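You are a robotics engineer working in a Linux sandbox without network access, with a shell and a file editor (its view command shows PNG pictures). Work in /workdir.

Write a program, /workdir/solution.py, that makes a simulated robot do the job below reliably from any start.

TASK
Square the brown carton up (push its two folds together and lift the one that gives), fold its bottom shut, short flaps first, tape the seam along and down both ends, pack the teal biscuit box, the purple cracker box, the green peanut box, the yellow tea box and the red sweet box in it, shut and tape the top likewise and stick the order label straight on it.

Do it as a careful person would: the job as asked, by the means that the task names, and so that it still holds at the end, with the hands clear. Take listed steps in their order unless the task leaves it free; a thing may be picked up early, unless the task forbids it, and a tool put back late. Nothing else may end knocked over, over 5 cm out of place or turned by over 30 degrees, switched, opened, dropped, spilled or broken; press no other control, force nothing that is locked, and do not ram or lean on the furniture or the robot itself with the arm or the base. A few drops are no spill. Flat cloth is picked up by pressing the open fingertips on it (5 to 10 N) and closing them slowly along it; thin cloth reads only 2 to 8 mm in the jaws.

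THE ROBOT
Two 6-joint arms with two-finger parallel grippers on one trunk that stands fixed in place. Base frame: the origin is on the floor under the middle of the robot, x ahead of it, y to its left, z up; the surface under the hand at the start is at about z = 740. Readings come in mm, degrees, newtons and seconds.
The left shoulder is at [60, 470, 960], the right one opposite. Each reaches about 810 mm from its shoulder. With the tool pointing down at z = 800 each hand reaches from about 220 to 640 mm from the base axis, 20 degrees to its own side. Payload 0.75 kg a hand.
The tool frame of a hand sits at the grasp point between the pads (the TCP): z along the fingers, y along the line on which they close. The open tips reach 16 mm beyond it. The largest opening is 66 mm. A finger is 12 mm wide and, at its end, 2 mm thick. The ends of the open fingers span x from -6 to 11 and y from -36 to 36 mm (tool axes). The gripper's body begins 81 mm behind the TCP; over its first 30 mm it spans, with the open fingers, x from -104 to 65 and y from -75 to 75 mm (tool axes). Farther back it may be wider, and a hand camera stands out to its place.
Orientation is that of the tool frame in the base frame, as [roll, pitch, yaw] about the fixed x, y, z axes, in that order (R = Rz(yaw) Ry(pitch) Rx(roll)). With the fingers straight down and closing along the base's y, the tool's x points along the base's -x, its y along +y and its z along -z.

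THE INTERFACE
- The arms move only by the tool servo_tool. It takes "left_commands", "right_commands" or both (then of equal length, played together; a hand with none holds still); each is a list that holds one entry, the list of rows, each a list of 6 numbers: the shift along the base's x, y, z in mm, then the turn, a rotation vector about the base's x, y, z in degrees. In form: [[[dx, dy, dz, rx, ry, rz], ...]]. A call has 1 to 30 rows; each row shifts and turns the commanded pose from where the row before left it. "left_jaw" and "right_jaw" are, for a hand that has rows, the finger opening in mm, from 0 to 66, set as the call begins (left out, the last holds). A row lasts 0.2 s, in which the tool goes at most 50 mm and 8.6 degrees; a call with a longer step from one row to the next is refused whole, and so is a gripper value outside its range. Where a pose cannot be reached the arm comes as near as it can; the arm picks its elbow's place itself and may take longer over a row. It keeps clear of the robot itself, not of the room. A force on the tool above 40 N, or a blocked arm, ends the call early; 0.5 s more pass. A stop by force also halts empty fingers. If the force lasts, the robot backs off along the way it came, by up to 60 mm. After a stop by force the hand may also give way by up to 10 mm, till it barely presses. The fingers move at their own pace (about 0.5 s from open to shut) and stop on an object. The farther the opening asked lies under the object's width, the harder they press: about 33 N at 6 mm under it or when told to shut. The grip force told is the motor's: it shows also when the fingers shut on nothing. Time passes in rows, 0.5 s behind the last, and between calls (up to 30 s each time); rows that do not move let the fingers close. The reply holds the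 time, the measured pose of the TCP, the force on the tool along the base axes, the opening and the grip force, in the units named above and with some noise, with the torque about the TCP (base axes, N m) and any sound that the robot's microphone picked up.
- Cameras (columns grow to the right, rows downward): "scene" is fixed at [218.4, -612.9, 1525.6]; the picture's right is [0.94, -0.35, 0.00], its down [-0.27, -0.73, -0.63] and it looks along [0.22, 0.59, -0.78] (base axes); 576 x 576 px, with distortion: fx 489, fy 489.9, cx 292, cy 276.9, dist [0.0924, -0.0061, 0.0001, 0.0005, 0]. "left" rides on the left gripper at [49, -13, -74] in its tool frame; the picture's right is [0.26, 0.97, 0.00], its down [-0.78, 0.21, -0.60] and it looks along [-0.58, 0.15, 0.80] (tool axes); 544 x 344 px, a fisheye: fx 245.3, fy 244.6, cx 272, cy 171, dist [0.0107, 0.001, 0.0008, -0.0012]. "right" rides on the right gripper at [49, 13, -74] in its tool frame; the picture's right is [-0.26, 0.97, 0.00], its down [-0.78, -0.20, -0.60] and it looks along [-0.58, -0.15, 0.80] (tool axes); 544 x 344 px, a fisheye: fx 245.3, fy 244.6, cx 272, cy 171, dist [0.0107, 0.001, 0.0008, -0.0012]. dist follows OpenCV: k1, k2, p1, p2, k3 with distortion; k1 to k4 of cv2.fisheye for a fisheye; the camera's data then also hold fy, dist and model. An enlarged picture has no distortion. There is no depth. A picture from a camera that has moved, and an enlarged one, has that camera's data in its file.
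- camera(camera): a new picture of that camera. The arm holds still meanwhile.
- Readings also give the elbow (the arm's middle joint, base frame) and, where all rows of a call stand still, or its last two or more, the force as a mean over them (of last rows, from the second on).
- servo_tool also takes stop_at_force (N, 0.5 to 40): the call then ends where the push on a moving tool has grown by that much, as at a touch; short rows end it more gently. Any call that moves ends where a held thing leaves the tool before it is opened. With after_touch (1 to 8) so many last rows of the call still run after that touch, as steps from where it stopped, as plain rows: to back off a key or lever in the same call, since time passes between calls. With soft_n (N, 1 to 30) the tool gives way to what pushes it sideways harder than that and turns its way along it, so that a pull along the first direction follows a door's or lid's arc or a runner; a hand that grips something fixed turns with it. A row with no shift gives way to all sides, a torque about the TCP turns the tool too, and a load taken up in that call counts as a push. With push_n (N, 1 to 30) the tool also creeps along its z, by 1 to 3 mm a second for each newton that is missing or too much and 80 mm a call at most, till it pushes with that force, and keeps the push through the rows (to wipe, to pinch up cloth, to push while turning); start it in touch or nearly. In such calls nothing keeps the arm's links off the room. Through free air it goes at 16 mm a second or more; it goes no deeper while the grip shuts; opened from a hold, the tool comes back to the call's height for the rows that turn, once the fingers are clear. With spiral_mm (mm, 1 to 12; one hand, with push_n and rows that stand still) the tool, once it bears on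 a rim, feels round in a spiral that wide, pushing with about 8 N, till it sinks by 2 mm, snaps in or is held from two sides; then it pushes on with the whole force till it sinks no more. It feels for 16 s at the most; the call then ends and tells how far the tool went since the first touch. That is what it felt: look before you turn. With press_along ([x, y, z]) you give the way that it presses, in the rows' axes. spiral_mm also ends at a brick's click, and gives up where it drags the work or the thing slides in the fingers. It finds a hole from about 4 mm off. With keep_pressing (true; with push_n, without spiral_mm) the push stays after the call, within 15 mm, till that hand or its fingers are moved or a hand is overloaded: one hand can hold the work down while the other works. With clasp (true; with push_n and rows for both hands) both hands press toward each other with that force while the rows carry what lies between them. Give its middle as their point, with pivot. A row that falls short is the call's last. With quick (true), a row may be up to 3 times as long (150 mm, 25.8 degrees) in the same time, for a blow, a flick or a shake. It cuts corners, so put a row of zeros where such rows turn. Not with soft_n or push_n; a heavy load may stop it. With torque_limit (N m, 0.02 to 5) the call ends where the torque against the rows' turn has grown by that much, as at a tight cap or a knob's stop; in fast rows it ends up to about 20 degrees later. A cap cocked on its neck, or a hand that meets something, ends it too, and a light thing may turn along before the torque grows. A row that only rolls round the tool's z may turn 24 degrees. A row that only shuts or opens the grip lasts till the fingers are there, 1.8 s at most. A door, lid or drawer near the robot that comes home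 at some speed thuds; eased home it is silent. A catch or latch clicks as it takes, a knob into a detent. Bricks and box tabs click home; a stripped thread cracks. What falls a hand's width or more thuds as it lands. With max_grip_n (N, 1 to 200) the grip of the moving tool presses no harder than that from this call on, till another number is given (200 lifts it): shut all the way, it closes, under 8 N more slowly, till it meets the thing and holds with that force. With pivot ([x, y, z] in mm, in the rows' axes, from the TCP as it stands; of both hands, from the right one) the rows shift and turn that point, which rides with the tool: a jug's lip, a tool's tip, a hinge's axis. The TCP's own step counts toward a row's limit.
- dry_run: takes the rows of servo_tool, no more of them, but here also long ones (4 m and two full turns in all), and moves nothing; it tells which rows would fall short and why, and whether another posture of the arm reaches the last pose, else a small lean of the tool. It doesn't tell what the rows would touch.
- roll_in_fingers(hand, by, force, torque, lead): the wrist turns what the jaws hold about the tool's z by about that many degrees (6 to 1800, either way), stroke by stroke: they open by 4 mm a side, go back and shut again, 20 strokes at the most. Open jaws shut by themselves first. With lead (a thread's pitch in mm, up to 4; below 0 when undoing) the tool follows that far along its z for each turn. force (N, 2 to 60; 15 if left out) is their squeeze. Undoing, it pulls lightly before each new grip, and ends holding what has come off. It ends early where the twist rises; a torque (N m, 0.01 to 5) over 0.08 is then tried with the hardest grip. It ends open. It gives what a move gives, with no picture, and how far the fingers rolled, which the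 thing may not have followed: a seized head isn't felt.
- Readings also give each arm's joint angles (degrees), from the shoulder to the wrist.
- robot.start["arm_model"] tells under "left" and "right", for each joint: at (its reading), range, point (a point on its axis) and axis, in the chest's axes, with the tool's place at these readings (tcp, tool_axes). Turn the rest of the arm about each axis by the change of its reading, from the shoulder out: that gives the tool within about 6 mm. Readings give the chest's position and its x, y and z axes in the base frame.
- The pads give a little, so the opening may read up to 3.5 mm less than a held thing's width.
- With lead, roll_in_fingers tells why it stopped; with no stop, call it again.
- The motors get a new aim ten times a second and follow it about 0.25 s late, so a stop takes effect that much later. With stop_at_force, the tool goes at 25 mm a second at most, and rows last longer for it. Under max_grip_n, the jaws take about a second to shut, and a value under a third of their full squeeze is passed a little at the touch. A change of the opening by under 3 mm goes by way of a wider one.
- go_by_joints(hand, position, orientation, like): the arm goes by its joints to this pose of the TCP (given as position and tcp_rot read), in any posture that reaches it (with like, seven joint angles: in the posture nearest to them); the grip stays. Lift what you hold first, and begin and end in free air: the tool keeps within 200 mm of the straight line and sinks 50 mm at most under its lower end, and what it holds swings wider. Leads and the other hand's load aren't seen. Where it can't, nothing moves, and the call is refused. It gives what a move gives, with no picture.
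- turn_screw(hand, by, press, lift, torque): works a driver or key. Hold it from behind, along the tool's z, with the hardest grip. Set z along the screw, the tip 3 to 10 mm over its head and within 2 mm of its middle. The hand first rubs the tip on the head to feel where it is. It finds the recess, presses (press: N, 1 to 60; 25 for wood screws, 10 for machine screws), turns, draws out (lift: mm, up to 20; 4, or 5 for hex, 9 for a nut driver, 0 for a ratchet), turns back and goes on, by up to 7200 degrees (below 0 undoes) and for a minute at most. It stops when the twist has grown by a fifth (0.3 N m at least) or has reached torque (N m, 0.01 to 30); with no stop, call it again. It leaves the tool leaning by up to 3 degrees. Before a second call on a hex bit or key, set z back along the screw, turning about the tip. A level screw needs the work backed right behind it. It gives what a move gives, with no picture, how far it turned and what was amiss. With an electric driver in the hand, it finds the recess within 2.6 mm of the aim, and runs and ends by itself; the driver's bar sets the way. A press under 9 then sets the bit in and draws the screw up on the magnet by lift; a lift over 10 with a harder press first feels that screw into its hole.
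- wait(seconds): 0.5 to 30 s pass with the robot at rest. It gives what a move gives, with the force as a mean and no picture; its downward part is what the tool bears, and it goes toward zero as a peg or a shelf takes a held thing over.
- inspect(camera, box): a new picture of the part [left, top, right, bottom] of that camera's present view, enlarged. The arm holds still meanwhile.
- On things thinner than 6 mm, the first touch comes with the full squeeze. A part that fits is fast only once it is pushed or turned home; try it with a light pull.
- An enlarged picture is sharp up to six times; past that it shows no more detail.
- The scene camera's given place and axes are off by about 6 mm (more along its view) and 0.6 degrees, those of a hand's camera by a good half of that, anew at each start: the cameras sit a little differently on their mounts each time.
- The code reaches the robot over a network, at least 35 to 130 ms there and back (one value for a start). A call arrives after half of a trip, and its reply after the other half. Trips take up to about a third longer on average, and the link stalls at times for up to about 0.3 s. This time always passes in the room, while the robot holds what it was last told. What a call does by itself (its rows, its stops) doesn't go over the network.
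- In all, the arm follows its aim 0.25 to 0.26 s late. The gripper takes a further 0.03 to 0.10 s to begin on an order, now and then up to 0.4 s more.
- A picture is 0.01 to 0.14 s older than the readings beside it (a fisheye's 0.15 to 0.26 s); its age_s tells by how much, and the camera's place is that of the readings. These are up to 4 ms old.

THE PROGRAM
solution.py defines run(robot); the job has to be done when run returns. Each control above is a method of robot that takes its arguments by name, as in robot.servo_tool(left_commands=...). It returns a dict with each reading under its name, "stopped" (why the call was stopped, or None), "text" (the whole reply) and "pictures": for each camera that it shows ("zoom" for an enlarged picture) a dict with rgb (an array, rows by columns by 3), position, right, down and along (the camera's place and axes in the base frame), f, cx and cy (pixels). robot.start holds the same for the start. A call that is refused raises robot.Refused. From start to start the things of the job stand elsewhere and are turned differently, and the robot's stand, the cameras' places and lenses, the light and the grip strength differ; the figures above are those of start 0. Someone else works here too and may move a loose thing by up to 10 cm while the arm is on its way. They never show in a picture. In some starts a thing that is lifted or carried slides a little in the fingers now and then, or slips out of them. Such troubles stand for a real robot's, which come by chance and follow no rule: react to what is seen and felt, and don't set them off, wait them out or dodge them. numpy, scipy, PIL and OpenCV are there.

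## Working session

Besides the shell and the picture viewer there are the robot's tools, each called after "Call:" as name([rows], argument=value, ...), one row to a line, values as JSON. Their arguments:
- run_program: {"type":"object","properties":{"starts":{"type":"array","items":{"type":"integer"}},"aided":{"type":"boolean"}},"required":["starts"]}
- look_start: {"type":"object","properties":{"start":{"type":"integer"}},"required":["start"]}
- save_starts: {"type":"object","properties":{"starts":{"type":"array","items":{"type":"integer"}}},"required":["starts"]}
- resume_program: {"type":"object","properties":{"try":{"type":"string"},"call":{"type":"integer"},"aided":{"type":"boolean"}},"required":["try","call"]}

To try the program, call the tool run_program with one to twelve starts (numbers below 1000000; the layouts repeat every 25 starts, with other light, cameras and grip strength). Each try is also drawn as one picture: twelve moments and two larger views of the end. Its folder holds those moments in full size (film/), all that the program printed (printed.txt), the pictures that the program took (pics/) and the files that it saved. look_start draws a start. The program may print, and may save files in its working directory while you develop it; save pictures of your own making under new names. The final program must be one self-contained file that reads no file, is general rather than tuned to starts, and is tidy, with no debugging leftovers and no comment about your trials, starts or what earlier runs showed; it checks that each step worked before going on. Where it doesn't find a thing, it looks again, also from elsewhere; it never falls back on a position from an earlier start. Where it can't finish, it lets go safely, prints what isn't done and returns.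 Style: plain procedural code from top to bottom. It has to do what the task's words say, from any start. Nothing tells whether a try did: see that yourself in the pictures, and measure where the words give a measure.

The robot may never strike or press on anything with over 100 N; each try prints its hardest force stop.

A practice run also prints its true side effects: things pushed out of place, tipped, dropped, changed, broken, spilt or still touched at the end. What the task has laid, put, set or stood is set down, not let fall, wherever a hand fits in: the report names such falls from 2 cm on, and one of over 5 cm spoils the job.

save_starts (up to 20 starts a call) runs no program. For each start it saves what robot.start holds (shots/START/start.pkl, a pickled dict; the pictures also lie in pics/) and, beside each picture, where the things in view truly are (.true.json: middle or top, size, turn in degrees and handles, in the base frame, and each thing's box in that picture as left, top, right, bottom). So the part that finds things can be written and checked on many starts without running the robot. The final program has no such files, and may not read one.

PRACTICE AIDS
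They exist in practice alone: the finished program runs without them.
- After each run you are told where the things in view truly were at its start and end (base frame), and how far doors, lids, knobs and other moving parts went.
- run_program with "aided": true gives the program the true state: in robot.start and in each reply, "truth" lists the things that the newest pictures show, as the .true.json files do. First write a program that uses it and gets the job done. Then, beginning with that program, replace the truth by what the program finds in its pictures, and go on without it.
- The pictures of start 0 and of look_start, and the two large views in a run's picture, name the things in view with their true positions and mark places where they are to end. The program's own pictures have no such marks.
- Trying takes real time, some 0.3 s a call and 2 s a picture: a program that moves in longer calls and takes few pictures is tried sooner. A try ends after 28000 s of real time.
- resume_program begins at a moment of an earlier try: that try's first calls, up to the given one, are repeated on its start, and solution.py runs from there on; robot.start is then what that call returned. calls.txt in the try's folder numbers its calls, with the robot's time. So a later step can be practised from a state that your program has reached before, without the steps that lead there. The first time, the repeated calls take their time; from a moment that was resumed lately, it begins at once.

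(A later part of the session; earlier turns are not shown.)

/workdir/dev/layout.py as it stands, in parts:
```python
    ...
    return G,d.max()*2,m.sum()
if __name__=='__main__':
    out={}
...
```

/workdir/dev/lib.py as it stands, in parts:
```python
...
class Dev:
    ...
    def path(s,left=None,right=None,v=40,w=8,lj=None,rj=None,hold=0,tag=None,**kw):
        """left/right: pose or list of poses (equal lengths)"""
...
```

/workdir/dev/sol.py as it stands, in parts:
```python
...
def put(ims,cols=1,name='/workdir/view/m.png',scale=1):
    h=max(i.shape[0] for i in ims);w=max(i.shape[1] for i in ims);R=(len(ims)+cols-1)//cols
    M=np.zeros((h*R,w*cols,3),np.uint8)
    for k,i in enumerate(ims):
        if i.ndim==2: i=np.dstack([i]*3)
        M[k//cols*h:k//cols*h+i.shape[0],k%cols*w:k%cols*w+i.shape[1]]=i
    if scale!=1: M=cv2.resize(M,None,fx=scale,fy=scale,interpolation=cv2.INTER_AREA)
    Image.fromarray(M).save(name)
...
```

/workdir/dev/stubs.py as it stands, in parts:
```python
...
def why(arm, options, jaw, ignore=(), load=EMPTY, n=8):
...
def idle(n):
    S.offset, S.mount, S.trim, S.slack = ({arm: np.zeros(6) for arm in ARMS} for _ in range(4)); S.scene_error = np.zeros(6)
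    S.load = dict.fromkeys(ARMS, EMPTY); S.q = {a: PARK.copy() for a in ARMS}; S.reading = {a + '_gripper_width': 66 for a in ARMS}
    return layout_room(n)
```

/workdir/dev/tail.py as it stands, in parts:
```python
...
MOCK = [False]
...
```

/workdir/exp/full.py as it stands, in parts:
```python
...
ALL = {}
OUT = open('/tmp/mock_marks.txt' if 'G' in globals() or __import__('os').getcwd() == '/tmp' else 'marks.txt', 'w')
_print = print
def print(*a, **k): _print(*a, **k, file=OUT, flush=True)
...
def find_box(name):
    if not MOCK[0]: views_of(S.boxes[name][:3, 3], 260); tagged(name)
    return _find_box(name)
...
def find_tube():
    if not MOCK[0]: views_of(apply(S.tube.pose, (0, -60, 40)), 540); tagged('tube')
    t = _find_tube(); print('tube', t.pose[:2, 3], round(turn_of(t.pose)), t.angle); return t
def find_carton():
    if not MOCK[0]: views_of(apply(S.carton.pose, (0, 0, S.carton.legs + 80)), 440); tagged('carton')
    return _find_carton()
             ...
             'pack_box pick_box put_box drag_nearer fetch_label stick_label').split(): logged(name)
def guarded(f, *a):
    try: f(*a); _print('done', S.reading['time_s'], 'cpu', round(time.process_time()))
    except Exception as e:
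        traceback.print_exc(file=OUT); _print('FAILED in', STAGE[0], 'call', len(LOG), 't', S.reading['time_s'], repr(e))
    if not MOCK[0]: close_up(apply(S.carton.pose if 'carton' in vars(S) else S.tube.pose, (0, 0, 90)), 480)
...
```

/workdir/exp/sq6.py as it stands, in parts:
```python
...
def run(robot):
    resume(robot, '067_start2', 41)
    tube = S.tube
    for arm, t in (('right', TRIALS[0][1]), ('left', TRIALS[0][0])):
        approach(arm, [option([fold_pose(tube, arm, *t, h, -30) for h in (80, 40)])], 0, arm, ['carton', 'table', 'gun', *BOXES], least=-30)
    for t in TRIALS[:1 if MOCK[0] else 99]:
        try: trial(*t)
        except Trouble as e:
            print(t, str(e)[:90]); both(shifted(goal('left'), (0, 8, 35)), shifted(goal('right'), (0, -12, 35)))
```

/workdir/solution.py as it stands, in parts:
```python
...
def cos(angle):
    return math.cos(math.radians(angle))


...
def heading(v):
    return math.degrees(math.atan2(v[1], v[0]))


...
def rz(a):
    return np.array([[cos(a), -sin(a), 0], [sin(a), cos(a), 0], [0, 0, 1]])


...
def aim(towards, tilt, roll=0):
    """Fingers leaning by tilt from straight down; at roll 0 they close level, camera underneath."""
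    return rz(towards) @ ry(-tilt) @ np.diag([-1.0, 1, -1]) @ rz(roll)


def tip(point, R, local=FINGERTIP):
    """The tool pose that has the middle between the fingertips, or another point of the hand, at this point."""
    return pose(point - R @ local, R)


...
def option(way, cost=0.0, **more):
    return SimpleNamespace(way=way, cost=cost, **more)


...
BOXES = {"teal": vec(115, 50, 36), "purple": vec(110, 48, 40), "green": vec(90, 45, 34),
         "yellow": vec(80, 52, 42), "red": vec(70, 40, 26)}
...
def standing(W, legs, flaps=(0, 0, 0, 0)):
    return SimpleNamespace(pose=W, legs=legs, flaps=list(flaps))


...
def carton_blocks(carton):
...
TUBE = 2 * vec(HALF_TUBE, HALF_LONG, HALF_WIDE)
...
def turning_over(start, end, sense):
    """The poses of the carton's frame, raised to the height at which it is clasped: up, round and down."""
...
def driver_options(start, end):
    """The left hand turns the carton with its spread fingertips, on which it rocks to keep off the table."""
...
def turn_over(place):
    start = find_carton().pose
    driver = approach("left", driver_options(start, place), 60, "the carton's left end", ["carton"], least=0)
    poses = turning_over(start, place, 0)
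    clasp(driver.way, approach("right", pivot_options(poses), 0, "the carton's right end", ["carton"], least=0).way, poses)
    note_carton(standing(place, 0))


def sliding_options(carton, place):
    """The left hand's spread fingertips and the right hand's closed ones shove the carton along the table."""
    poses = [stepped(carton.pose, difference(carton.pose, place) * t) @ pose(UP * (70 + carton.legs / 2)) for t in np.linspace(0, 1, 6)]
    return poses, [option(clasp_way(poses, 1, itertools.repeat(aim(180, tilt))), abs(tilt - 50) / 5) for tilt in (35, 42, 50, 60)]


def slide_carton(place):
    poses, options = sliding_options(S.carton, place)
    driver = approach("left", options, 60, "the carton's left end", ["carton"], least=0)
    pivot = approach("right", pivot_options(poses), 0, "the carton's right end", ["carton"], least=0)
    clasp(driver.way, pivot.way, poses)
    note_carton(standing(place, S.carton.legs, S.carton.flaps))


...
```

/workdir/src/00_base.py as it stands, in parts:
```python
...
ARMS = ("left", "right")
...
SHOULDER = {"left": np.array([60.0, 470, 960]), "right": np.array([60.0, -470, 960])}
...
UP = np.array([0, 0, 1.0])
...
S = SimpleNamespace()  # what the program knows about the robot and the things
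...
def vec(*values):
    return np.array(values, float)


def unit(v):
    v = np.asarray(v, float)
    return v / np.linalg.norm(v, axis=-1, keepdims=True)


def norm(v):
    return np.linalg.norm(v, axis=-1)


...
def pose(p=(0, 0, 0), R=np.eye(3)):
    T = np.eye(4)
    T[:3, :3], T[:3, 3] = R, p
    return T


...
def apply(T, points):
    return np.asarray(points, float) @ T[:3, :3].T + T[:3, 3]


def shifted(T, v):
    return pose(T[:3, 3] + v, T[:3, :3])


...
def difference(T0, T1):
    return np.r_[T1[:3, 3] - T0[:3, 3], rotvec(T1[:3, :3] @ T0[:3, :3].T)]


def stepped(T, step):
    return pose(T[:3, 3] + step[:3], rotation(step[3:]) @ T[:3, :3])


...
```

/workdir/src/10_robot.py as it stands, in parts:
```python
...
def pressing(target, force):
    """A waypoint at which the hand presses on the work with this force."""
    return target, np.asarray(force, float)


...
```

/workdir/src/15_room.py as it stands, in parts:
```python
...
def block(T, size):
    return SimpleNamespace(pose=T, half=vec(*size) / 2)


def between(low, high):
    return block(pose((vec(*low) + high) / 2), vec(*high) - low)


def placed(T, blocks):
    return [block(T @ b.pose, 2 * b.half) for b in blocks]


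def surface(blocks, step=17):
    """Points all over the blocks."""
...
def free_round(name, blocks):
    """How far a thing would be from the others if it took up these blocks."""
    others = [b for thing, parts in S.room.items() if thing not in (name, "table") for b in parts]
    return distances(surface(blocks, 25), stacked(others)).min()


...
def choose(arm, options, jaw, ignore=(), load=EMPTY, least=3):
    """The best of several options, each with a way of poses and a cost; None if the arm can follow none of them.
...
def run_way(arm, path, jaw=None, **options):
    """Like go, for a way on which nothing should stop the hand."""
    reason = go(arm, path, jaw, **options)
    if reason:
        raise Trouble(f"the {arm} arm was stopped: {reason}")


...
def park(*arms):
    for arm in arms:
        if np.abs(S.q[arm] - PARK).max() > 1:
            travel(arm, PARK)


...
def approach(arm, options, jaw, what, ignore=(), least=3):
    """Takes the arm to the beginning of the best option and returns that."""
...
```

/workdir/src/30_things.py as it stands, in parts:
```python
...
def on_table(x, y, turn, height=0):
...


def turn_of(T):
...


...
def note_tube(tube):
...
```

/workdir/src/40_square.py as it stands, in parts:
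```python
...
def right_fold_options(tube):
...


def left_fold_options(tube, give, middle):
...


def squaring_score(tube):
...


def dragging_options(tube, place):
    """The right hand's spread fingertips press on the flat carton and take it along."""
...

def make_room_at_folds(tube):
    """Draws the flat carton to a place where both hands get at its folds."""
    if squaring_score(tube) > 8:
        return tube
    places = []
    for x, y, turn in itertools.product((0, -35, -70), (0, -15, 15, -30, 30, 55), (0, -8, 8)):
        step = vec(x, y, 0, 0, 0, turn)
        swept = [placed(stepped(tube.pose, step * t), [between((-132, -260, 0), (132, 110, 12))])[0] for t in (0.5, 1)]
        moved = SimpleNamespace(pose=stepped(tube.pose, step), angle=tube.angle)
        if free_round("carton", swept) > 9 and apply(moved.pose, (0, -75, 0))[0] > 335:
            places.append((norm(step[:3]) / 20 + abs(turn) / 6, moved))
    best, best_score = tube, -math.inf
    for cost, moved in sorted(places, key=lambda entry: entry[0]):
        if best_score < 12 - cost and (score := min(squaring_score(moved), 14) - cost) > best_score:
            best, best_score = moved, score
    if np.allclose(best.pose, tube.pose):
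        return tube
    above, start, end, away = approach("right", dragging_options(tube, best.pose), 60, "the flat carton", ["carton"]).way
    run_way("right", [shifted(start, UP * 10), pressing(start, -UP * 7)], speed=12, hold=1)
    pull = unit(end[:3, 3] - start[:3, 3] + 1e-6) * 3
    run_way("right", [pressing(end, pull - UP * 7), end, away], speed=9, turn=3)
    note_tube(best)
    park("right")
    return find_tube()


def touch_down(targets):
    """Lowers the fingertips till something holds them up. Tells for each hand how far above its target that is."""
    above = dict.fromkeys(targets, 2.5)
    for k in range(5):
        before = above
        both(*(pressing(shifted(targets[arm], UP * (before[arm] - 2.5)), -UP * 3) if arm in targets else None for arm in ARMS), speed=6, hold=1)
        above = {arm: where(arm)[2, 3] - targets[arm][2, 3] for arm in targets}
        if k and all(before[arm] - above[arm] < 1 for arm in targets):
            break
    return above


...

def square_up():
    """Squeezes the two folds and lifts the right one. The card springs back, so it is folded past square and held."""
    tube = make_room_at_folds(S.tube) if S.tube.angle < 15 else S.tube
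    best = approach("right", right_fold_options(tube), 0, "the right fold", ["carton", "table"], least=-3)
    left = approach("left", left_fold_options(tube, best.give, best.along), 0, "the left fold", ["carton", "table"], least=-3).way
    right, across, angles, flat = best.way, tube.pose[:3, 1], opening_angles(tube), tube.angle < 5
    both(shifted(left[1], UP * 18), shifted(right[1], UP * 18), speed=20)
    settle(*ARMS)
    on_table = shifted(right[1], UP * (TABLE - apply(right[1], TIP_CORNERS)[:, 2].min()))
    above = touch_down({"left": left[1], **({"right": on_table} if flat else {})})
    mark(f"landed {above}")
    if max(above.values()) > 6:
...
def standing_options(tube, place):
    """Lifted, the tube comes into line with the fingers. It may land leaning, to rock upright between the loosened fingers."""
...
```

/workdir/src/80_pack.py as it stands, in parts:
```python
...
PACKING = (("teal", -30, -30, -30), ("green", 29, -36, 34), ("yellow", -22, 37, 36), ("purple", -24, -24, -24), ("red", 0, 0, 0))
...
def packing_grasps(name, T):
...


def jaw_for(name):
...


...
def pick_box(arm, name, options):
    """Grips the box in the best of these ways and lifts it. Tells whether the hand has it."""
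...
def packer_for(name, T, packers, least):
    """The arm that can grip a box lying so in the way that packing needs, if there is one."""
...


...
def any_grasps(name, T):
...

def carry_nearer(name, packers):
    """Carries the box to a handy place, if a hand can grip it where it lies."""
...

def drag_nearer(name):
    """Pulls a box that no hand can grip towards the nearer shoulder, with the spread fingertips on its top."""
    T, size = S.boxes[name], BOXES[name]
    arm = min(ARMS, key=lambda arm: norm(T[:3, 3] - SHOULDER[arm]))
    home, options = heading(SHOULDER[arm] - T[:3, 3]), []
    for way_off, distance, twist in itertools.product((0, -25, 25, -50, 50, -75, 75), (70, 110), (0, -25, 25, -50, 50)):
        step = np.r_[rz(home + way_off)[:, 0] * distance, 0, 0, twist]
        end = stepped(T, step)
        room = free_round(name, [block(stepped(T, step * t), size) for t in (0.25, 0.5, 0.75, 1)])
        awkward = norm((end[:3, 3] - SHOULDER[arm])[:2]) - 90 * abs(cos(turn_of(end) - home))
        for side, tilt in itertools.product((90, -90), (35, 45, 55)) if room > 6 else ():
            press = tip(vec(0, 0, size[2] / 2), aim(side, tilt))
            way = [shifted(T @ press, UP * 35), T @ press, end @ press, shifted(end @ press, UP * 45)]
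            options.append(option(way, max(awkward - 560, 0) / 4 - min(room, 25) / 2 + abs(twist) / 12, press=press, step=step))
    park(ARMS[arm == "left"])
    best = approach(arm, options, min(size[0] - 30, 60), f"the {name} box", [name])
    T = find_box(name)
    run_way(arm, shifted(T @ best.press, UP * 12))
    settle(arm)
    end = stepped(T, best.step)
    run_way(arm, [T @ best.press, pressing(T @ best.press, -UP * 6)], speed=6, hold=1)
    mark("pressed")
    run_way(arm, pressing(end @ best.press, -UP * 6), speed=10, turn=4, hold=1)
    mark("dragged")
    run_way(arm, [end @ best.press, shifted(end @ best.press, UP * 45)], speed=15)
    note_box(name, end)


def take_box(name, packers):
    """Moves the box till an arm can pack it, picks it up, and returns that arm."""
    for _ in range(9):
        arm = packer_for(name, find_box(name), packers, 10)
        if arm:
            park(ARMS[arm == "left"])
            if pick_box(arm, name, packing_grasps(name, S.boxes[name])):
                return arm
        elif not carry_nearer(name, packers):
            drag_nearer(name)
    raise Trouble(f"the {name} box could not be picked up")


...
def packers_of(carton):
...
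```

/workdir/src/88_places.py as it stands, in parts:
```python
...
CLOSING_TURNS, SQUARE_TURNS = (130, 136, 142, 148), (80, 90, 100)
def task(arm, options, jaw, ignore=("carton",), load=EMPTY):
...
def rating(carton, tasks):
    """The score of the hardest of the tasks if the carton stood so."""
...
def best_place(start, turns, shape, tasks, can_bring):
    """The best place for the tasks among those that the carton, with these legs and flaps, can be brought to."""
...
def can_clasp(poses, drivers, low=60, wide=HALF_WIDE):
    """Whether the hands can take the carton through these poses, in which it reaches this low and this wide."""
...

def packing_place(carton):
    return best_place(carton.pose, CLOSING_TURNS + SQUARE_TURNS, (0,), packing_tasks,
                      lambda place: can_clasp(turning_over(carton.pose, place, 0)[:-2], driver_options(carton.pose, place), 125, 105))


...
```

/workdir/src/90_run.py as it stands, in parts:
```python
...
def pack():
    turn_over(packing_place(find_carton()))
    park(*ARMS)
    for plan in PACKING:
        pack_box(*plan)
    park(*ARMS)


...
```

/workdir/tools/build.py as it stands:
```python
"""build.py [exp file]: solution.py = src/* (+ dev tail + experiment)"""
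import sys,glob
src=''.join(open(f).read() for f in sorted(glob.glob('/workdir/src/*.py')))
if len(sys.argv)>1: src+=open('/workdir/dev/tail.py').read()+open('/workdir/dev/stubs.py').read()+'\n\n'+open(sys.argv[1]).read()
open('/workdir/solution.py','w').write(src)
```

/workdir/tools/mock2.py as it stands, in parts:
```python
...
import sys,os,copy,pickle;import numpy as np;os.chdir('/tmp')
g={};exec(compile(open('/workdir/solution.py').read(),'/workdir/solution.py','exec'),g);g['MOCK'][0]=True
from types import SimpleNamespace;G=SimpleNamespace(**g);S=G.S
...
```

```bash
cd /workdir && python3 - <<'E'
s=open('src/40_square.py').read()
a=s.index('def make_room_at_folds'); b=s.index('def touch_down')
s=s[:a]+'''def squaring_place(tube):
    """The flat carton where it lies or, if the hands hardly get at its folds there, at a better place nearby."""
    best, best_score, places = tube, squaring_score(tube), []
    for x, y, turn in itertools.product((0, -35, -70), (0, -15, 15, -30, 30, 55), (0, -8, 8)) if best_score < 6 else ():
        step = vec(x, y, 0, 0, 0, turn)
        swept = [placed(stepped(tube.pose, step * t), [between((-132, -260, 0), (132, 110, 12))])[0] for t in (0.5, 1)]
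        moved = SimpleNamespace(pose=stepped(tube.pose, step), angle=tube.angle)
        if free_round("carton", swept) > 9 and apply(moved.pose, (0, -75, 0))[0] > 335:
            places.append((3 + norm(step[:3]) / 20 + abs(turn) / 6, moved))
    for cost, moved in sorted(places, key=lambda entry: entry[0]):
        if best_score < 12 - cost and (score := min(squaring_score(moved), 14) - cost) > best_score:
            best, best_score = moved, score
    return best


def drag_tube(tube):
    above, start, end, away = approach("right", dragging_options(S.tube, tube.pose), 60, "the flat carton", ["carton"]).way
    run_way("right", [shifted(start, UP * 10), pressing(start, -UP * 7)], speed=12, hold=1)
    pull = unit(end[:3, 3] - start[:3, 3] + 1e-6) * 3
    run_way("right", [pressing(end, pull - UP * 7), end, away], speed=9, turn=3)
    note_tube(tube)
    park("right")


'''+s[b:]
s=s.replace('''    tube = make_room_at_folds(S.tube) if S.tube.angle < 15 else S.tube
''','''    tube = S.tube
''')
open('src/40_square.py','w').write(s)
s=open('src/90_run.py').read()
s=s.replace('''        try:
            square_up()
''','''        try:
            if S.tube.angle < 15 and (better := squaring_place(S.tube)) is not S.tube:
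                drag_tube(better)
                find_tube()
            square_up()
''')
open('src/90_run.py','w').write(s)
s=open('exp/full.py').read()
s=s.replace('make_room_at_folds','drag_tube')
open('exp/full.py','w').write(s)
E
cat > /tmp/t5.py <<'E'
import sys; sys.path.insert(0,'/workdir/dev')
from sol import *
for n in map(int,sys.argv[1:]):
    d=idle(n); t=time.time(); tube=S.tube; s0=squaring_score(tube)
    b=squaring_place(tube)
    o=f'{n} at {tube.pose[:2,3].round()} {turn_of(tube.pose):.0f} score {s0:.0f}'
    if b is not tube: o+=f' -> {difference(tube.pose,b.pose)[[0,1,5]]} score {squaring_score(b):.0f} drag {task("right",dragging_options(tube,b.pose),60):.0f}'
    print(o,f'{time.time()-t:.1f}s',flush=True)
E
(timeout 550 python3 /tmp/t5.py 0 1 2 3 4 5 6 7 8 9 10 11 > /tmp/o1 2>&1 &  timeout 550 python3 /tmp/t5.py 12 13 14 15 16 17 18 19 20 21 22 23 24 > /tmp/o2 2>&1; wait); cat /tmp/o1 /tmp/o2
```

```text
0 at [395. -79.] -6 score 26 1.6s
1 at [ 419. -212.] -5 score 2 -> [-70.   0.   8.] score 10 drag 20 7.5s
2 at [434.  50.] 0 score 14 1.8s
3 at [ 451. -241.] -23 score -inf 8.7s
4 at [434. 100.] 0 score 6 1.3s
5 at [395. -32.] -10 score 21 1.8s
6 at [ 425. -118.] -20 score 10 1.5s
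7 at [412. -12.] 4 score 22 1.7s
8 at [347.  13.] 10 score 22 1.6s
9 at [398.  49.] 7 score -inf -> [  0. -15.   0.] score 16 drag 20 4.0s
10 at [435.  39.] -6 score 8 1.5s
11 at [ 347. -158.] 17 score -inf -> [  0. -15.  -8.] score 16 drag 20 5.4s
12 at [362. -67.] -1 score -inf -> [  0. -15.   0.] score 13 drag 20 4.4s
13 at [ 418. -159.] 1 score -inf -> [  0. -30.   0.] score 12 drag 20 6.7s
14 at [407. -43.] -16 score 18 1.3s
15 at [ 402. -193.] -18 score 18 1.4s
16 at [372.  -7.] 2 score 14 1.8s
17 at [ 436. -146.] 3 score 26 1.5s
18 at [ 395. -105.] 5 score 17 1.7s
19 at [478. -87.] -3 score -inf -> [-35.   0.   0.] score 19 drag 20 4.2s
20 at [407.   4.] 17 score -inf -> [-35. -15.  -8.] score 12 drag 20 4.4s
21 at [434.  50.] 0 score 14 1.4s
22 at [379.  66.] 4 score -inf -> [  0. -15.   0.] score 12 drag 20 3.8s
23 at [ 434. -100.] 0 score -inf -> [  0. -30.   0.] score 18 drag 20 7.8s
24 at [363. -19.] 20 score -inf 10.2s
```

```bash
cd /workdir && cat > /tmp/t6.py <<'E'
import sys; sys.path.insert(0,'/workdir/dev')
from sol import *
def topview(n):
    im=np.full((520,900,3),255,np.uint8)
    P=lambda p:(int(450-p[1]*0.7-80),int(520-(p[0]-100)*0.7))
    for name,bl in S.room.items():
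        if name in('table','bench','poster'): continue
        for b in bl:
            c=apply(b.pose,np.array(list(itertools.product((-1,1),repeat=3)))*b.half)
            h=cv2.convexHull(np.array([P(p) for p in c]));cv2.polylines(im,[h],True,(0,0,0),1)
        cv2.putText(im,name,P(bl[0].pose[:3,3]),0,0.4,(200,0,0))
    for a in ARMS: cv2.circle(im,P(SHOULDER[a]+(60,0,0)),5,(0,0,255),-1)
    cv2.line(im,P((255,600)),P((255,-800)),(150,150,150)); cv2.putText(im,str(n),(10,30),0,1,(0,0,0))
    return im
if __name__=='__main__':
  ims=[]
  for n in map(int,sys.argv[1:]):
    d=idle(n); tube=S.tube; ims.append(topview(n))
    for x, y, turn in itertools.product((0, -35, -70), (0, -15, 15, -30, 30, 55), (0, -8, 8)):
        step = vec(x, y, 0, 0, 0, turn)
        swept = [placed(stepped(tube.pose, step * t), [between((-132, -260, 0), (132, 110, 12))])[0] for t in (0.5, 1)]
        moved = SimpleNamespace(pose=stepped(tube.pose, step), angle=tube.angle)
        f=free_round("carton", swept)
        if f>9 and apply(moved.pose, (0, -75, 0))[0] > 335:
            r=choose("right", right_fold_options(moved), 0, ["carton", "table", "left"], least=2)
            print(n,x,y,turn,round(f),r and (r.give,round(r.score)),squaring_score(moved))
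  put(ims,1)
E
timeout 300 python3 /tmp/t6.py 3 24
```

```text
3 -35 0 0 13 (0, 28) -inf
3 -35 0 8 16 (0, 28) -inf
3 -35 -15 0 15 (0, 28) -inf
3 -35 -15 8 13 (0, 28) -inf
3 -35 15 0 12 (0, 28) -inf
3 -35 15 8 17 (0, 28) -inf
3 -35 -30 8 13 (0, 28) -inf
3 -70 0 8 14 (0, 28) -inf
3 -70 -15 8 14 (0, 28) -inf
3 -70 15 8 14 (0, 28) -inf
3 -70 -30 8 14 (0, 28) -inf
24 0 0 0 23 (0, 12) -inf
24 0 0 -8 29 (0, 26) -inf
24 0 -15 0 23 None -inf
24 0 -15 -8 16 (0, 26) -inf
24 0 -15 8 13 None -inf
24 0 15 -8 17 (0, 23) -inf
24 0 -30 8 10 None -inf
```

View /workdir/view/m.png

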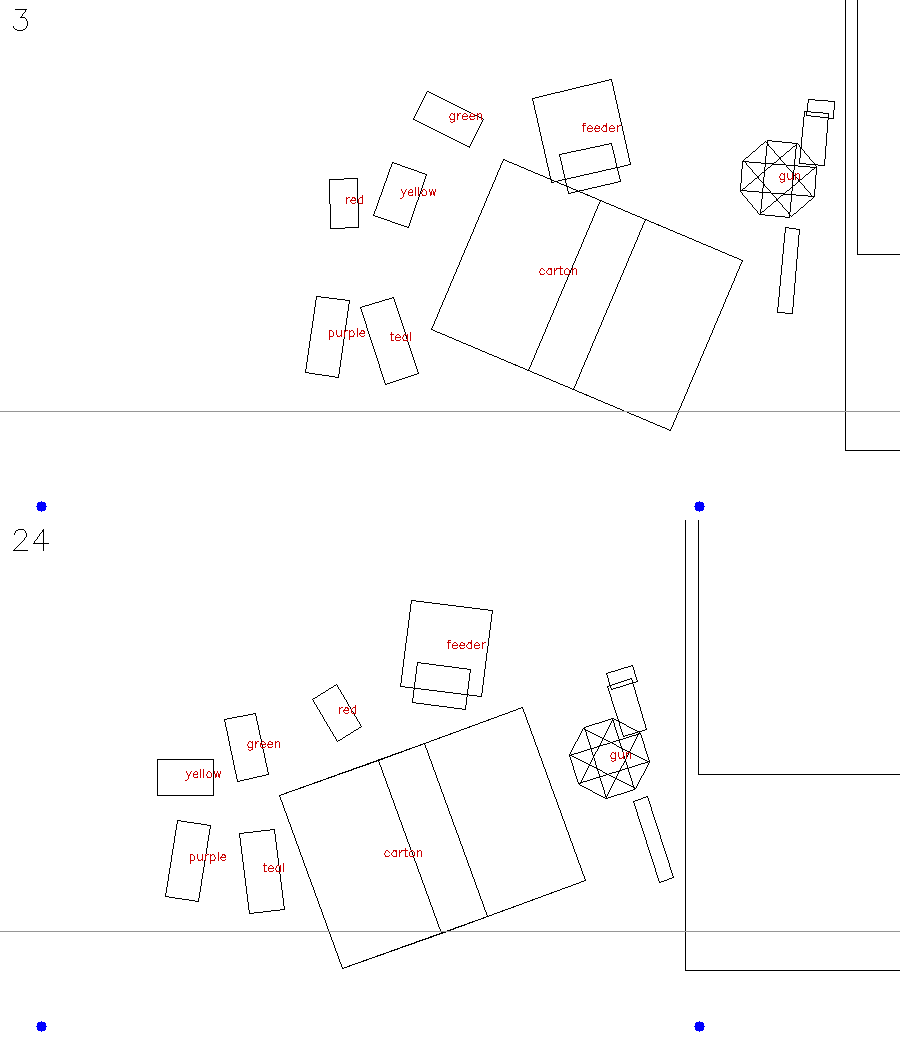

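```bash
cd /workdir && python3 - <<'E'
s=open('src/40_square.py').read()
s=s.replace('''    for x, y, turn in itertools.product((0, -35, -70), (0, -15, 15, -30, 30, 55), (0, -8, 8)) if best_score < 6 else ():
''','''    turns = [turn for turn in range(-24, 25, 8) if abs(turn) < 10 or abs(turn_of(tube.pose) + turn) < 10]
    for x, y, turn in itertools.product((20, 0, -35, -70), (0, -15, 15, -30, 30, -45, 55), turns) if best_score < 6 else ():
''')
s=s.replace("abs(turn) / 6, moved","abs(turn) / 8, moved")
open('src/40_square.py','w').write(s)
E
timeout 300 python3 /tmp/t5.py 3 24 1 20
```

```text
3 at [ 451. -241.] -23 score -inf -> [-35.   0.  24.] score 6 drag 19 26.8s
24 at [363. -19.] 20 score -inf 21.4s
1 at [ 419. -212.] -5 score 2 -> [-70.   0.   8.] score 10 drag 20 11.2s
20 at [407.   4.] 17 score -inf -> [  0.   0. -16.] score 15 drag 20 3.8s
```

```bash
cd /workdir && cat > /tmp/t7.py <<'E'
import sys; sys.path.insert(0,'/workdir/dev')
from sol import *
d=idle(24); tube=S.tube
for x,y,turn in itertools.product((20,0,-20),(0,-15,-30,-45),(-16,-24)):
        step = vec(x, y, 0, 0, 0, turn)
        swept = [placed(stepped(tube.pose, step * t), [between((-132, -260, 0), (132, 110, 12))])[0] for t in (0.5, 1)]
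        moved = SimpleNamespace(pose=stepped(tube.pose, step), angle=tube.angle)
        f=free_round("carton", swept)
        r=choose("right", right_fold_options(moved), 0, ["carton", "table", "left"], least=2)
        print(x,y,turn,round(f),apply(moved.pose,(0,-75,0))[0].round(),r and (r.give,round(r.score)),squaring_score(moved))
        if (x,y,turn)==(0,-30,-16): why('left',left_fold_options(moved,0,-10),0,['carton','table','right'],n=4)
E
timeout 300 python3 /tmp/t7.py
```

```text
20 0 -16 14 388.0 (50, 24) -inf
20 0 -24 1 377.0 (50, 23) 23.241562197753314
20 -15 -16 0 388.0 (0, 24) 5.233460702702175
20 -15 -24 -12 377.0 (50, 24) 23.274497109565893
20 -30 -16 -10 388.0 (0, 26) 16.35410104575403
20 -30 -24 -12 377.0 (50, 24) 23.577943131088247
20 -45 -16 -12 388.0 (0, 25) 24.92547997326384
20 -45 -24 -12 377.0 (0, 26) 26.142642309246025
0 0 -16 17 368.0 (50, 24) -inf
0 0 -24 7 357.0 (50, 24) -inf
0 -15 -16 3 368.0 (0, 26) -inf
0 -15 -24 -8 357.0 (50, 24) 18.044115822328173
0 -30 -16 -10 368.0 (0, 28) 15.06402388238423
    33: ease 36 q [ 45  21 106  27  26  75]..[ 51  34 117  63  36 115] teal 1 purple 11
    32: ease 35 q [  42   21  107   32   26 -130]..[ 50  35 121  86  35 -70] teal -3
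    25: ease 34 q [ 42  22 103  26  28  78]..[ 49  36 114  59  38 114] teal 1 purple 9
    24: ease 34 q [  39   23  104   32   28 -126]..[ 48  36 118  82  37 -71] teal -3
0 -30 -24 -11 357.0 (0, 25) 15.085846379807066
0 -45 -16 -12 368.0 (0, 27) 25.214574562550823
0 -45 -24 -12 357.0 (0, 28) 25.343740612931995
-20 0 -16 19 348.0 (0, 25) -inf
-20 0 -24 14 337.0 (50, 24) -inf
-20 -15 -16 5 348.0 (0, 27) -inf
-20 -15 -24 6 337.0 (50, 24) 15.881627964333736
-20 -30 -16 -9 348.0 (0, 28) 13.661178649849194
-20 -30 -24 -1 337.0 (0, 26) 16.67954334926097
-20 -45 -16 -12 348.0 (0, 28) 23.26791494706067
-20 -45 -24 -8 337.0 (0, 28) 25.328246170371155
```

```bash
cd /workdir && python3 - <<'E'
s=open('src/40_square.py').read()
s=s.replace('''    """The flat carton where it lies or, if the hands hardly get at its folds there, at a better place nearby."""''','''    """The flat carton where it lies or, if the hands hardly get at its folds there, at a better place nearby, if any."""''')
s=s.replace('''            best, best_score = moved, score
    return best
''','''            best, best_score = moved, score
    return best if best_score > -math.inf else None


def clear_left_fold():
    """Carries the box that lies nearest to the left fold elsewhere."""
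    name = min(S.boxes, key=lambda name: norm(S.boxes[name][:3, 3] - apply(S.tube.pose, (0, 130, 0))))
    S.room["kept free"] = placed(S.tube.pose, [between((-132, -260, -8), (132, 160, 0))])
    try:
        carry_nearer(name, ARMS)
    finally:
        del S.room["kept free"]
    park(*ARMS)
''')
open('src/40_square.py','w').write(s)
s=open('src/90_run.py').read()
s=s.replace('''            if S.tube.angle < 15 and (better := squaring_place(S.tube)) is not S.tube:
                drag_tube(better)
                find_tube()
            square_up()
''','''            better = squaring_place(S.tube) if S.tube.angle < 15 else S.tube
            if not better:
                clear_left_fold()
                continue
            if better is not S.tube:
                drag_tube(better)
                find_tube()
            square_up()
''')
open('src/90_run.py','w').write(s)
s=open('exp/full.py').read()
s=s.replace("square_up drag_tube","square_up clear_left_fold drag_tube")
s=s.replace("def guarded(f, *a):",'''_touch_down, _finger_distance = touch_down, finger_distance
def touch_down(t): return dict.fromkeys(t, 0) if MOCK[0] else _touch_down(t)
FD = [400]
def finger_distance():
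    FD[0] -= 3
    return FD[0] if MOCK[0] else _finger_distance()
def guarded(f, *a):''')
open('exp/full.py','w').write(s)
E
python3 tools/build.py exp/full.py; for n in 24 2; do (timeout 500 python3 tools/mock2.py $n > /tmp/mk$n 2>&1; cp /tmp/mock_marks.txt /tmp/mm$n) ; done; cat /tmp/mk24 /tmp/mk2; head -70 /tmp/mm24
```

```text
!! call 45 right margin 42 q5 23 jump 23 [  48.3   20.6   67.5    4.    69.7 -100.4] [ 407.3  -60.5 1045.4]
!! call 80 right margin 40 q5 13 jump 33 [  19.1   14.5  137.8 -108.8   14.   -70.7] [ 431.  -389.8  805.7]
FAILED in drag_nearer call 166 t 410.4 Trouble('the left hand cannot get at the red box')
mock ok, time 410 calls 166
!! call 69 right margin 41 q5 17 jump 25 [ 30.2  14.3 136.7 -89.7  16.6 -62.8] [ 408.6 -333.3  805.7]
!! call 207 right margin 41 q5 17 jump 25 [ 29.8  14.3 136.7 -89.7  16.6 -62.8] [ 409.4 -335.5  805.7]
done 709.2 cpu 85
mock ok, time 709 calls 273
tube [362.7 -19. ] 20 2
== clear_left_fold [] call 4 t 3.8
== pick_box ['left', 'teal'] call 4 t 3.8
   call 7 left: teal 8
   call 8 left: teal 8
   call 9 left: table 0 teal -17 kept free 0
== put_box ['left', 'teal'] call 9 t 12.4
   call 12 left: table -1
   call 13 left: table -1
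tube [362.7 -19. ] 20 2
== square_up [] call 15 t 23.2
   call 19 left: table 0
   call 19 right: table 2 gun 5 carton 4
   call 20 right: table 2 gun 7
   call 21 left: table 0
   call 21 right: table 2
   call 22 left: table 0
   call 22 right: table 2
   call 23 left: table 0
   call 24 left: table 0
   call 25 left: table 0
   call 26 left: table 0
   call 27 left: table 0
   call 28 left: table 0
   call 29 left: table -0
   call 30 left: table -0
   call 32 left: table 0
   call 34 right: carton -7
   call 35 right: carton -16
   call 36 right: carton -31
   call 37 right: carton -49
   call 38 right: carton -63
   call 40 right: carton -63
tube [360.3 -12.5] 20 88
== best_place [] call 41 t 77.4
   -> [395. -50.] 148
== stand_up [] call 41 t 77.4
tube [360.3 -12.5] 20 88
   call 45 right: table -49 bench -40 carton -2
   call 46 right: table 0 carton -2
== fold_short_flap [0] call 50 t 102.6
   call 52 right: carton 6
   call 57 right: carton -2
   call 58 right: carton 2
== fold_short_flap [1] call 58 t 129.2
   call 60 right: carton 6
   call 65 right: carton -2
   call 66 right: carton 1
== fold_long_flap [2] call 66 t 154.2
== fold_long_flap [3] call 71 t 169.0
== hold_flaps [] call 74 t 178.2
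   call 76 left: carton -2
== fetch_gun [] call 78 t 187.2
   call 81 right: table 6
   call 82 right: table 6
   call 83 right: gun -10
== tape_seam [] call 83 t 198.2
   call 86 right: carton -1
== put_gun_back [] call 103 t 256.6
   call 107 right: table -15
   call 108 right: neighbours -6
   call 109 right: neighbours -6
   call 110 right: neighbours -6
== best_place [] call 112 t 282.0
   -> [375. -10.] 80
== turn_over [] call 112 t 282.0
   call 114 right: carton 1
   call 116 left: purple 2 yellow 3
   call 119 left: purple 3 yellow 3
== pack_box ['teal', -30, -30, -30] call 122 t 325.0
```

```bash
cd /workdir && tail -42 /tmp/mm24; cat > /tmp/t7.py <<'E'
import sys; sys.path.insert(0,'/workdir/dev')
from sol import *
d=idle(24); tube=note_tube(SimpleNamespace(pose=on_table(360.3,-12.5,20),angle=88))
place=on_table(395,-50,148)
b=choose('right',standing_options(tube,place),50,['carton'])
print(b.score,b.cost)
for T in b.way: K=T@b.to_tool; print(T[:3,3],K[:3,3],K[:3,0].round(2),surface([block(K,TUBE)]).min(0))
E
timeout 100 python3 /tmp/t7.py
```

```text
== pack_box ['purple', -24, -24, -24] call 156 t 391.4
== pick_box ['left', 'purple'] call 156 t 391.4
   call 161 left: table 0 purple -16
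   call 164 left: carton 1
   call 165 left: carton 1
== pack_box ['red', 0, 0, 0] call 166 t 410.4
== drag_nearer ['red'] call 166 t 410.4
    4: ease 17 q [  28   43   72   48   21 -104]..[ 34  53  82  65  43 -64] carton -1
    22: ease 17 q [  30   38   72   48   20 -102]..[ 34  53  92  81  23 -64] carton -0
    28: ease 17 q [  24   45   72   48   21 -102]..[ 34  53  78  63  47 -64] carton -1
    52: ease 17 q [  27   34   72   48   20 -116]..[ 34  53 101  92  23 -64] carton -1
    58: ease 17 q [  21   40   72   48   21 -111]..[ 34  53  87  67  46 -64] carton -0
    88: ease 17 q [ 28  42  72  48  21 -93]..[ 34  53  85  71  25 -64] carton -1
    118: ease 17 q [  23   39   72   48   21 -102]..[ 34  53  91  76  27 -64] carton -2
    124: ease 17 q [  18   47   72   48   21 -104]..[ 34  53  76  62  52 -64] carton -0
Traceback (most recent call last):
  File "/workdir/solution.py", line 2091, in guarded
    try: f(*a); _print('done', S.reading['time_s'], 'cpu', round(time.process_time()))
         ~^^^^
  File "/workdir/solution.py", line 1838, in run
    pack()
    ~~~~^^
  File "/workdir/solution.py", line 1821, in pack
    pack_box(*plan)
    ~~~~~~~~^^^^^^^
  File "/workdir/solution.py", line 2075, in g
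    r = f(*a, **k)
  File "/workdir/solution.py", line 1586, in pack_box
    arm = take_box(name, packers_of(find_carton()))
  File "/workdir/solution.py", line 1571, in take_box
    drag_nearer(name)
    ~~~~~~~~~~~^^^^^^
  File "/workdir/solution.py", line 2075, in g
    r = f(*a, **k)
  File "/workdir/solution.py", line 1549, in drag_nearer
    best = approach(arm, options, min(size[0] - 30, 60), f"the {name} box", [name])
  File "/workdir/solution.py", line 1996, in approach
    try: return _approach(arm, options, jaw, what, ignore, least)
                ~~~~~~~~~^^^^^^^^^^^^^^^^^^^^^^^^^^^^^^^^^^^^^^^^
  File "/workdir/solution.py", line 582, in approach
    raise Trouble(f"the {arm} hand cannot get at {what}")
Trouble: the left hand cannot get at the red box
17.505770947785827 10.333333333333334
[212.8 -82.1 920.6] [263.5 -47.7 802.1] [ 0.8  0.3 -0.5] [  80.9 -206.7  671.1]
[263.9 -63.5 895.2] [314.6 -29.1 776.8] [ 0.8  0.3 -0.5] [ 132.  -188.1  645.7]
[263.9 -63.5 917.2] [314.6 -29.1 798.8] [ 0.8  0.3 -0.5] [ 132.  -188.1  667.7]
[281.2 -84.6 978.7] [322.4 -45.3 858.1] [ 0.8  0.4 -0.5] [ 133.7 -218.   724.2]
[ 310.6  -97.6 1023.4] [341.4 -55.4 900.7] [ 0.7  0.5 -0.5] [ 150.9 -238.3  764. ]
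[ 347.   -96.2 1046.1] [346.6 -75.2 914.4] [ 0.5  0.5 -0.8] [ 163.2 -259.   764. ]
[ 377.5  -83.5 1048.9] [357.3 -85.  917.1] [ 0.3  0.4 -0.9] [ 185.9 -259.8  764. ]
[ 405.1  -62.1 1033.8] [371.4 -87.7 907.3] [ 0.2  0.3 -0.9] [ 214.1 -245.6  758. ]
[ 405.1  -62.1 1015.8] [371.4 -87.7 889.3] [ 0.2  0.3 -0.9] [ 214.1 -245.6  740. ]
[448.4   7.1 979.5] [414.7 -18.5 853.1] [ 0.2  0.3 -0.9] [ 257.3 -176.4  703.7]
[ 436.6  -11.7 1037.4] [402.9 -37.4 911. ] [ 0.2  0.3 -0.9] [ 245.6 -195.3  761.6]
```

```bash
cd /workdir && python3 - <<'E'
s=open('src/80_pack.py').read()
a=s.index('def drag_nearer'); b=s.index('    T = find_box(name)\n    run_way(arm, shifted(T @ best.press')
s=s[:a]+'''def nearer_arm(name):
    return min(ARMS, key=lambda arm: norm(S.boxes[name][:3, 3] - SHOULDER[arm]))


def pulling_options(name):
    """The spread fingertips press on the box's top and pull it towards the nearer shoulder."""
    T, size, shoulder = S.boxes[name], BOXES[name], SHOULDER[nearer_arm(name)]
    home, options = heading(shoulder - T[:3, 3]), []
    for way_off, distance, twist in itertools.product((0, -25, 25, -50, 50, -75, 75), (70, 110), (0, -25, 25, -50, 50)):
        step = np.r_[rz(home + way_off)[:, 0] * distance, 0, 0, twist]
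        end = stepped(T, step)
        room = free_round(name, [block(stepped(T, step * t), size) for t in (0.25, 0.5, 0.75, 1)])
        awkward = norm((end[:3, 3] - shoulder)[:2]) - 90 * abs(cos(turn_of(end) - home))
        for side, tilt in itertools.product((90, -90), (35, 45, 55)) if room > 6 else ():
            press = tip(vec(0, 0, size[2] / 2), aim(side, tilt))
            way = [shifted(T @ press, UP * 35), T @ press, end @ press, shifted(end @ press, UP * 45)]
            options.append(option(way, max(awkward - 560, 0) / 4 - min(room, 25) / 2 + abs(twist) / 12, press=press, step=step))
    return options


def pulling_jaw(name):
    return min(BOXES[name][0] - 30, 60)


def within_reach(name):
    """Whether a hand can grip the box or pull it nearer."""
    return (any(choose(arm, any_grasps(name, S.boxes[name]), jaw_for(name), [name, *ARMS], least=5) for arm in ARMS)
            or choose(nearer_arm(name), pulling_options(name), pulling_jaw(name), [name, *ARMS]) is not None)


def drag_nearer(name):
    arm = nearer_arm(name)
    park(ARMS[arm == "left"])
    best = approach(arm, pulling_options(name), pulling_jaw(name), f"the {name} box", [name])
'''+s[b:]
s=s.replace('''def take_box(name, packers):
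    """Moves the box till an arm can pack it, picks it up, and returns that arm."""
    for _ in range(9):
        arm = packer_for(name, find_box(name), packers, 10)
        if arm:
            park(ARMS[arm == "left"])
            if pick_box(arm, name, packing_grasps(name, S.boxes[name])):
                return arm
''','''def take_box(name):
    """Moves the box till an arm can pack it, picks it up, and returns that arm."""
    for _ in range(9):
        packers = packers_of(S.carton)
        arm = packer_for(name, find_box(name), packers, 10)
        if arm:
            park(ARMS[arm == "left"])
            if pick_box(arm, name, packing_grasps(name, S.boxes[name])):
                return arm
        elif not (packers and within_reach(name)):
            park(*ARMS)
            slide_carton(packing_place(S.carton, can_slide, [name]))
''')
s=s.replace("arm = take_box(name, packers_of(find_carton()))","find_carton()\n    arm = take_box(name)")
open('src/80_pack.py','w').write(s)
s=open('src/88_places.py').read()
a=s.index('def packing_place')
s=s[:a]+'''def can_turn_over(carton, place):
    return can_clasp(turning_over(carton.pose, place, 0)[:-2], driver_options(carton.pose, place), 125, 105)


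def can_slide(carton, place):
    return can_clasp(*sliding_options(carton, place))


def boxes_within_reach(place, names):
    """Whether the hands get at these boxes, one after the other, if the open carton stands there."""
    noted, S.room, count = S.room, {**S.room, "carton": carton_blocks(standing(place, 0))}, 0
    while count < len(names) and within_reach(names[count]):
        del S.room[names[count]]
        count += 1
    S.room = noted
    return count == len(names)


def packing_place(carton, can_bring, names):
    return best_place(carton.pose, CLOSING_TURNS + SQUARE_TURNS, (0,), packing_tasks,
                      lambda place: can_bring(carton, place) and boxes_within_reach(place, names))


def make_room_for(tasks, turns):
    """Shoves the carton to a better place, unless the tasks can be done where it stands."""
    carton = find_carton()
    if rating(carton, tasks) < 4:
        park(*ARMS)
        slide_carton(best_place(carton.pose, turns, (carton.legs, carton.flaps), tasks, functools.partial(can_slide, carton)))
        park(*ARMS)
'''
open('src/88_places.py','w').write(s)
s=open('src/90_run.py').read()
s=s.replace("turn_over(packing_place(find_carton()))","turn_over(packing_place(find_carton(), can_turn_over, [name for name, *_ in PACKING]))")
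open('src/90_run.py','w').write(s)
s=open('exp/full.py').read()
s=s.replace("OUT = open('/tmp/mock_marks.txt' if","OUT = open(f'/tmp/mm{sys.argv[1]}' if")
open('exp/full.py','w').write(s)
s=open('tools/mock2.py').read()
s=s.replace("open('/workdir/solution.py').read(),'/workdir/solution.py'","open(os.environ.get('SOL','/workdir/solution.py')).read(),os.environ.get('SOL','/workdir/solution.py')")
open('tools/mock2.py','w').write(s)
E
cat > tools/mockall.sh <<'E'
#!/bin/bash
# mockall.sh n n n : mock runs in the background on a copy of solution.py
cp /workdir/solution.py /tmp/sol_mock.py; rm -f /tmp/mk*
echo "$@" | tr ' ' '\n' | SOL=/tmp/sol_mock.py OMP_NUM_THREADS=1 OPENBLAS_NUM_THREADS=1 nice -n 19 xargs -P 2 -I{} sh -c 'timeout 1500 python3 /workdir/tools/mock2.py {} > /tmp/mk{} 2>&1'
E
chmod +x tools/mockall.sh; python3 tools/build.py exp/full.py; (nohup tools/mockall.sh $(seq 0 24) >/dev/null 2>&1 &); sleep 100; cat /tmp/mk*
```

```text
!! call 76 right margin 36 q5 18 jump 26 [-27.6  11.5 142.2  96.1  17.6  54.3] [ 390.6 -575.1  805.3]
!! call 241 right margin 36 q5 18 jump 26 [-27.6  11.5 142.2  96.1  17.6  54.3] [ 390.6 -575.1  805.3]
done 768.8 cpu 83
mock ok, time 769 calls 309
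```

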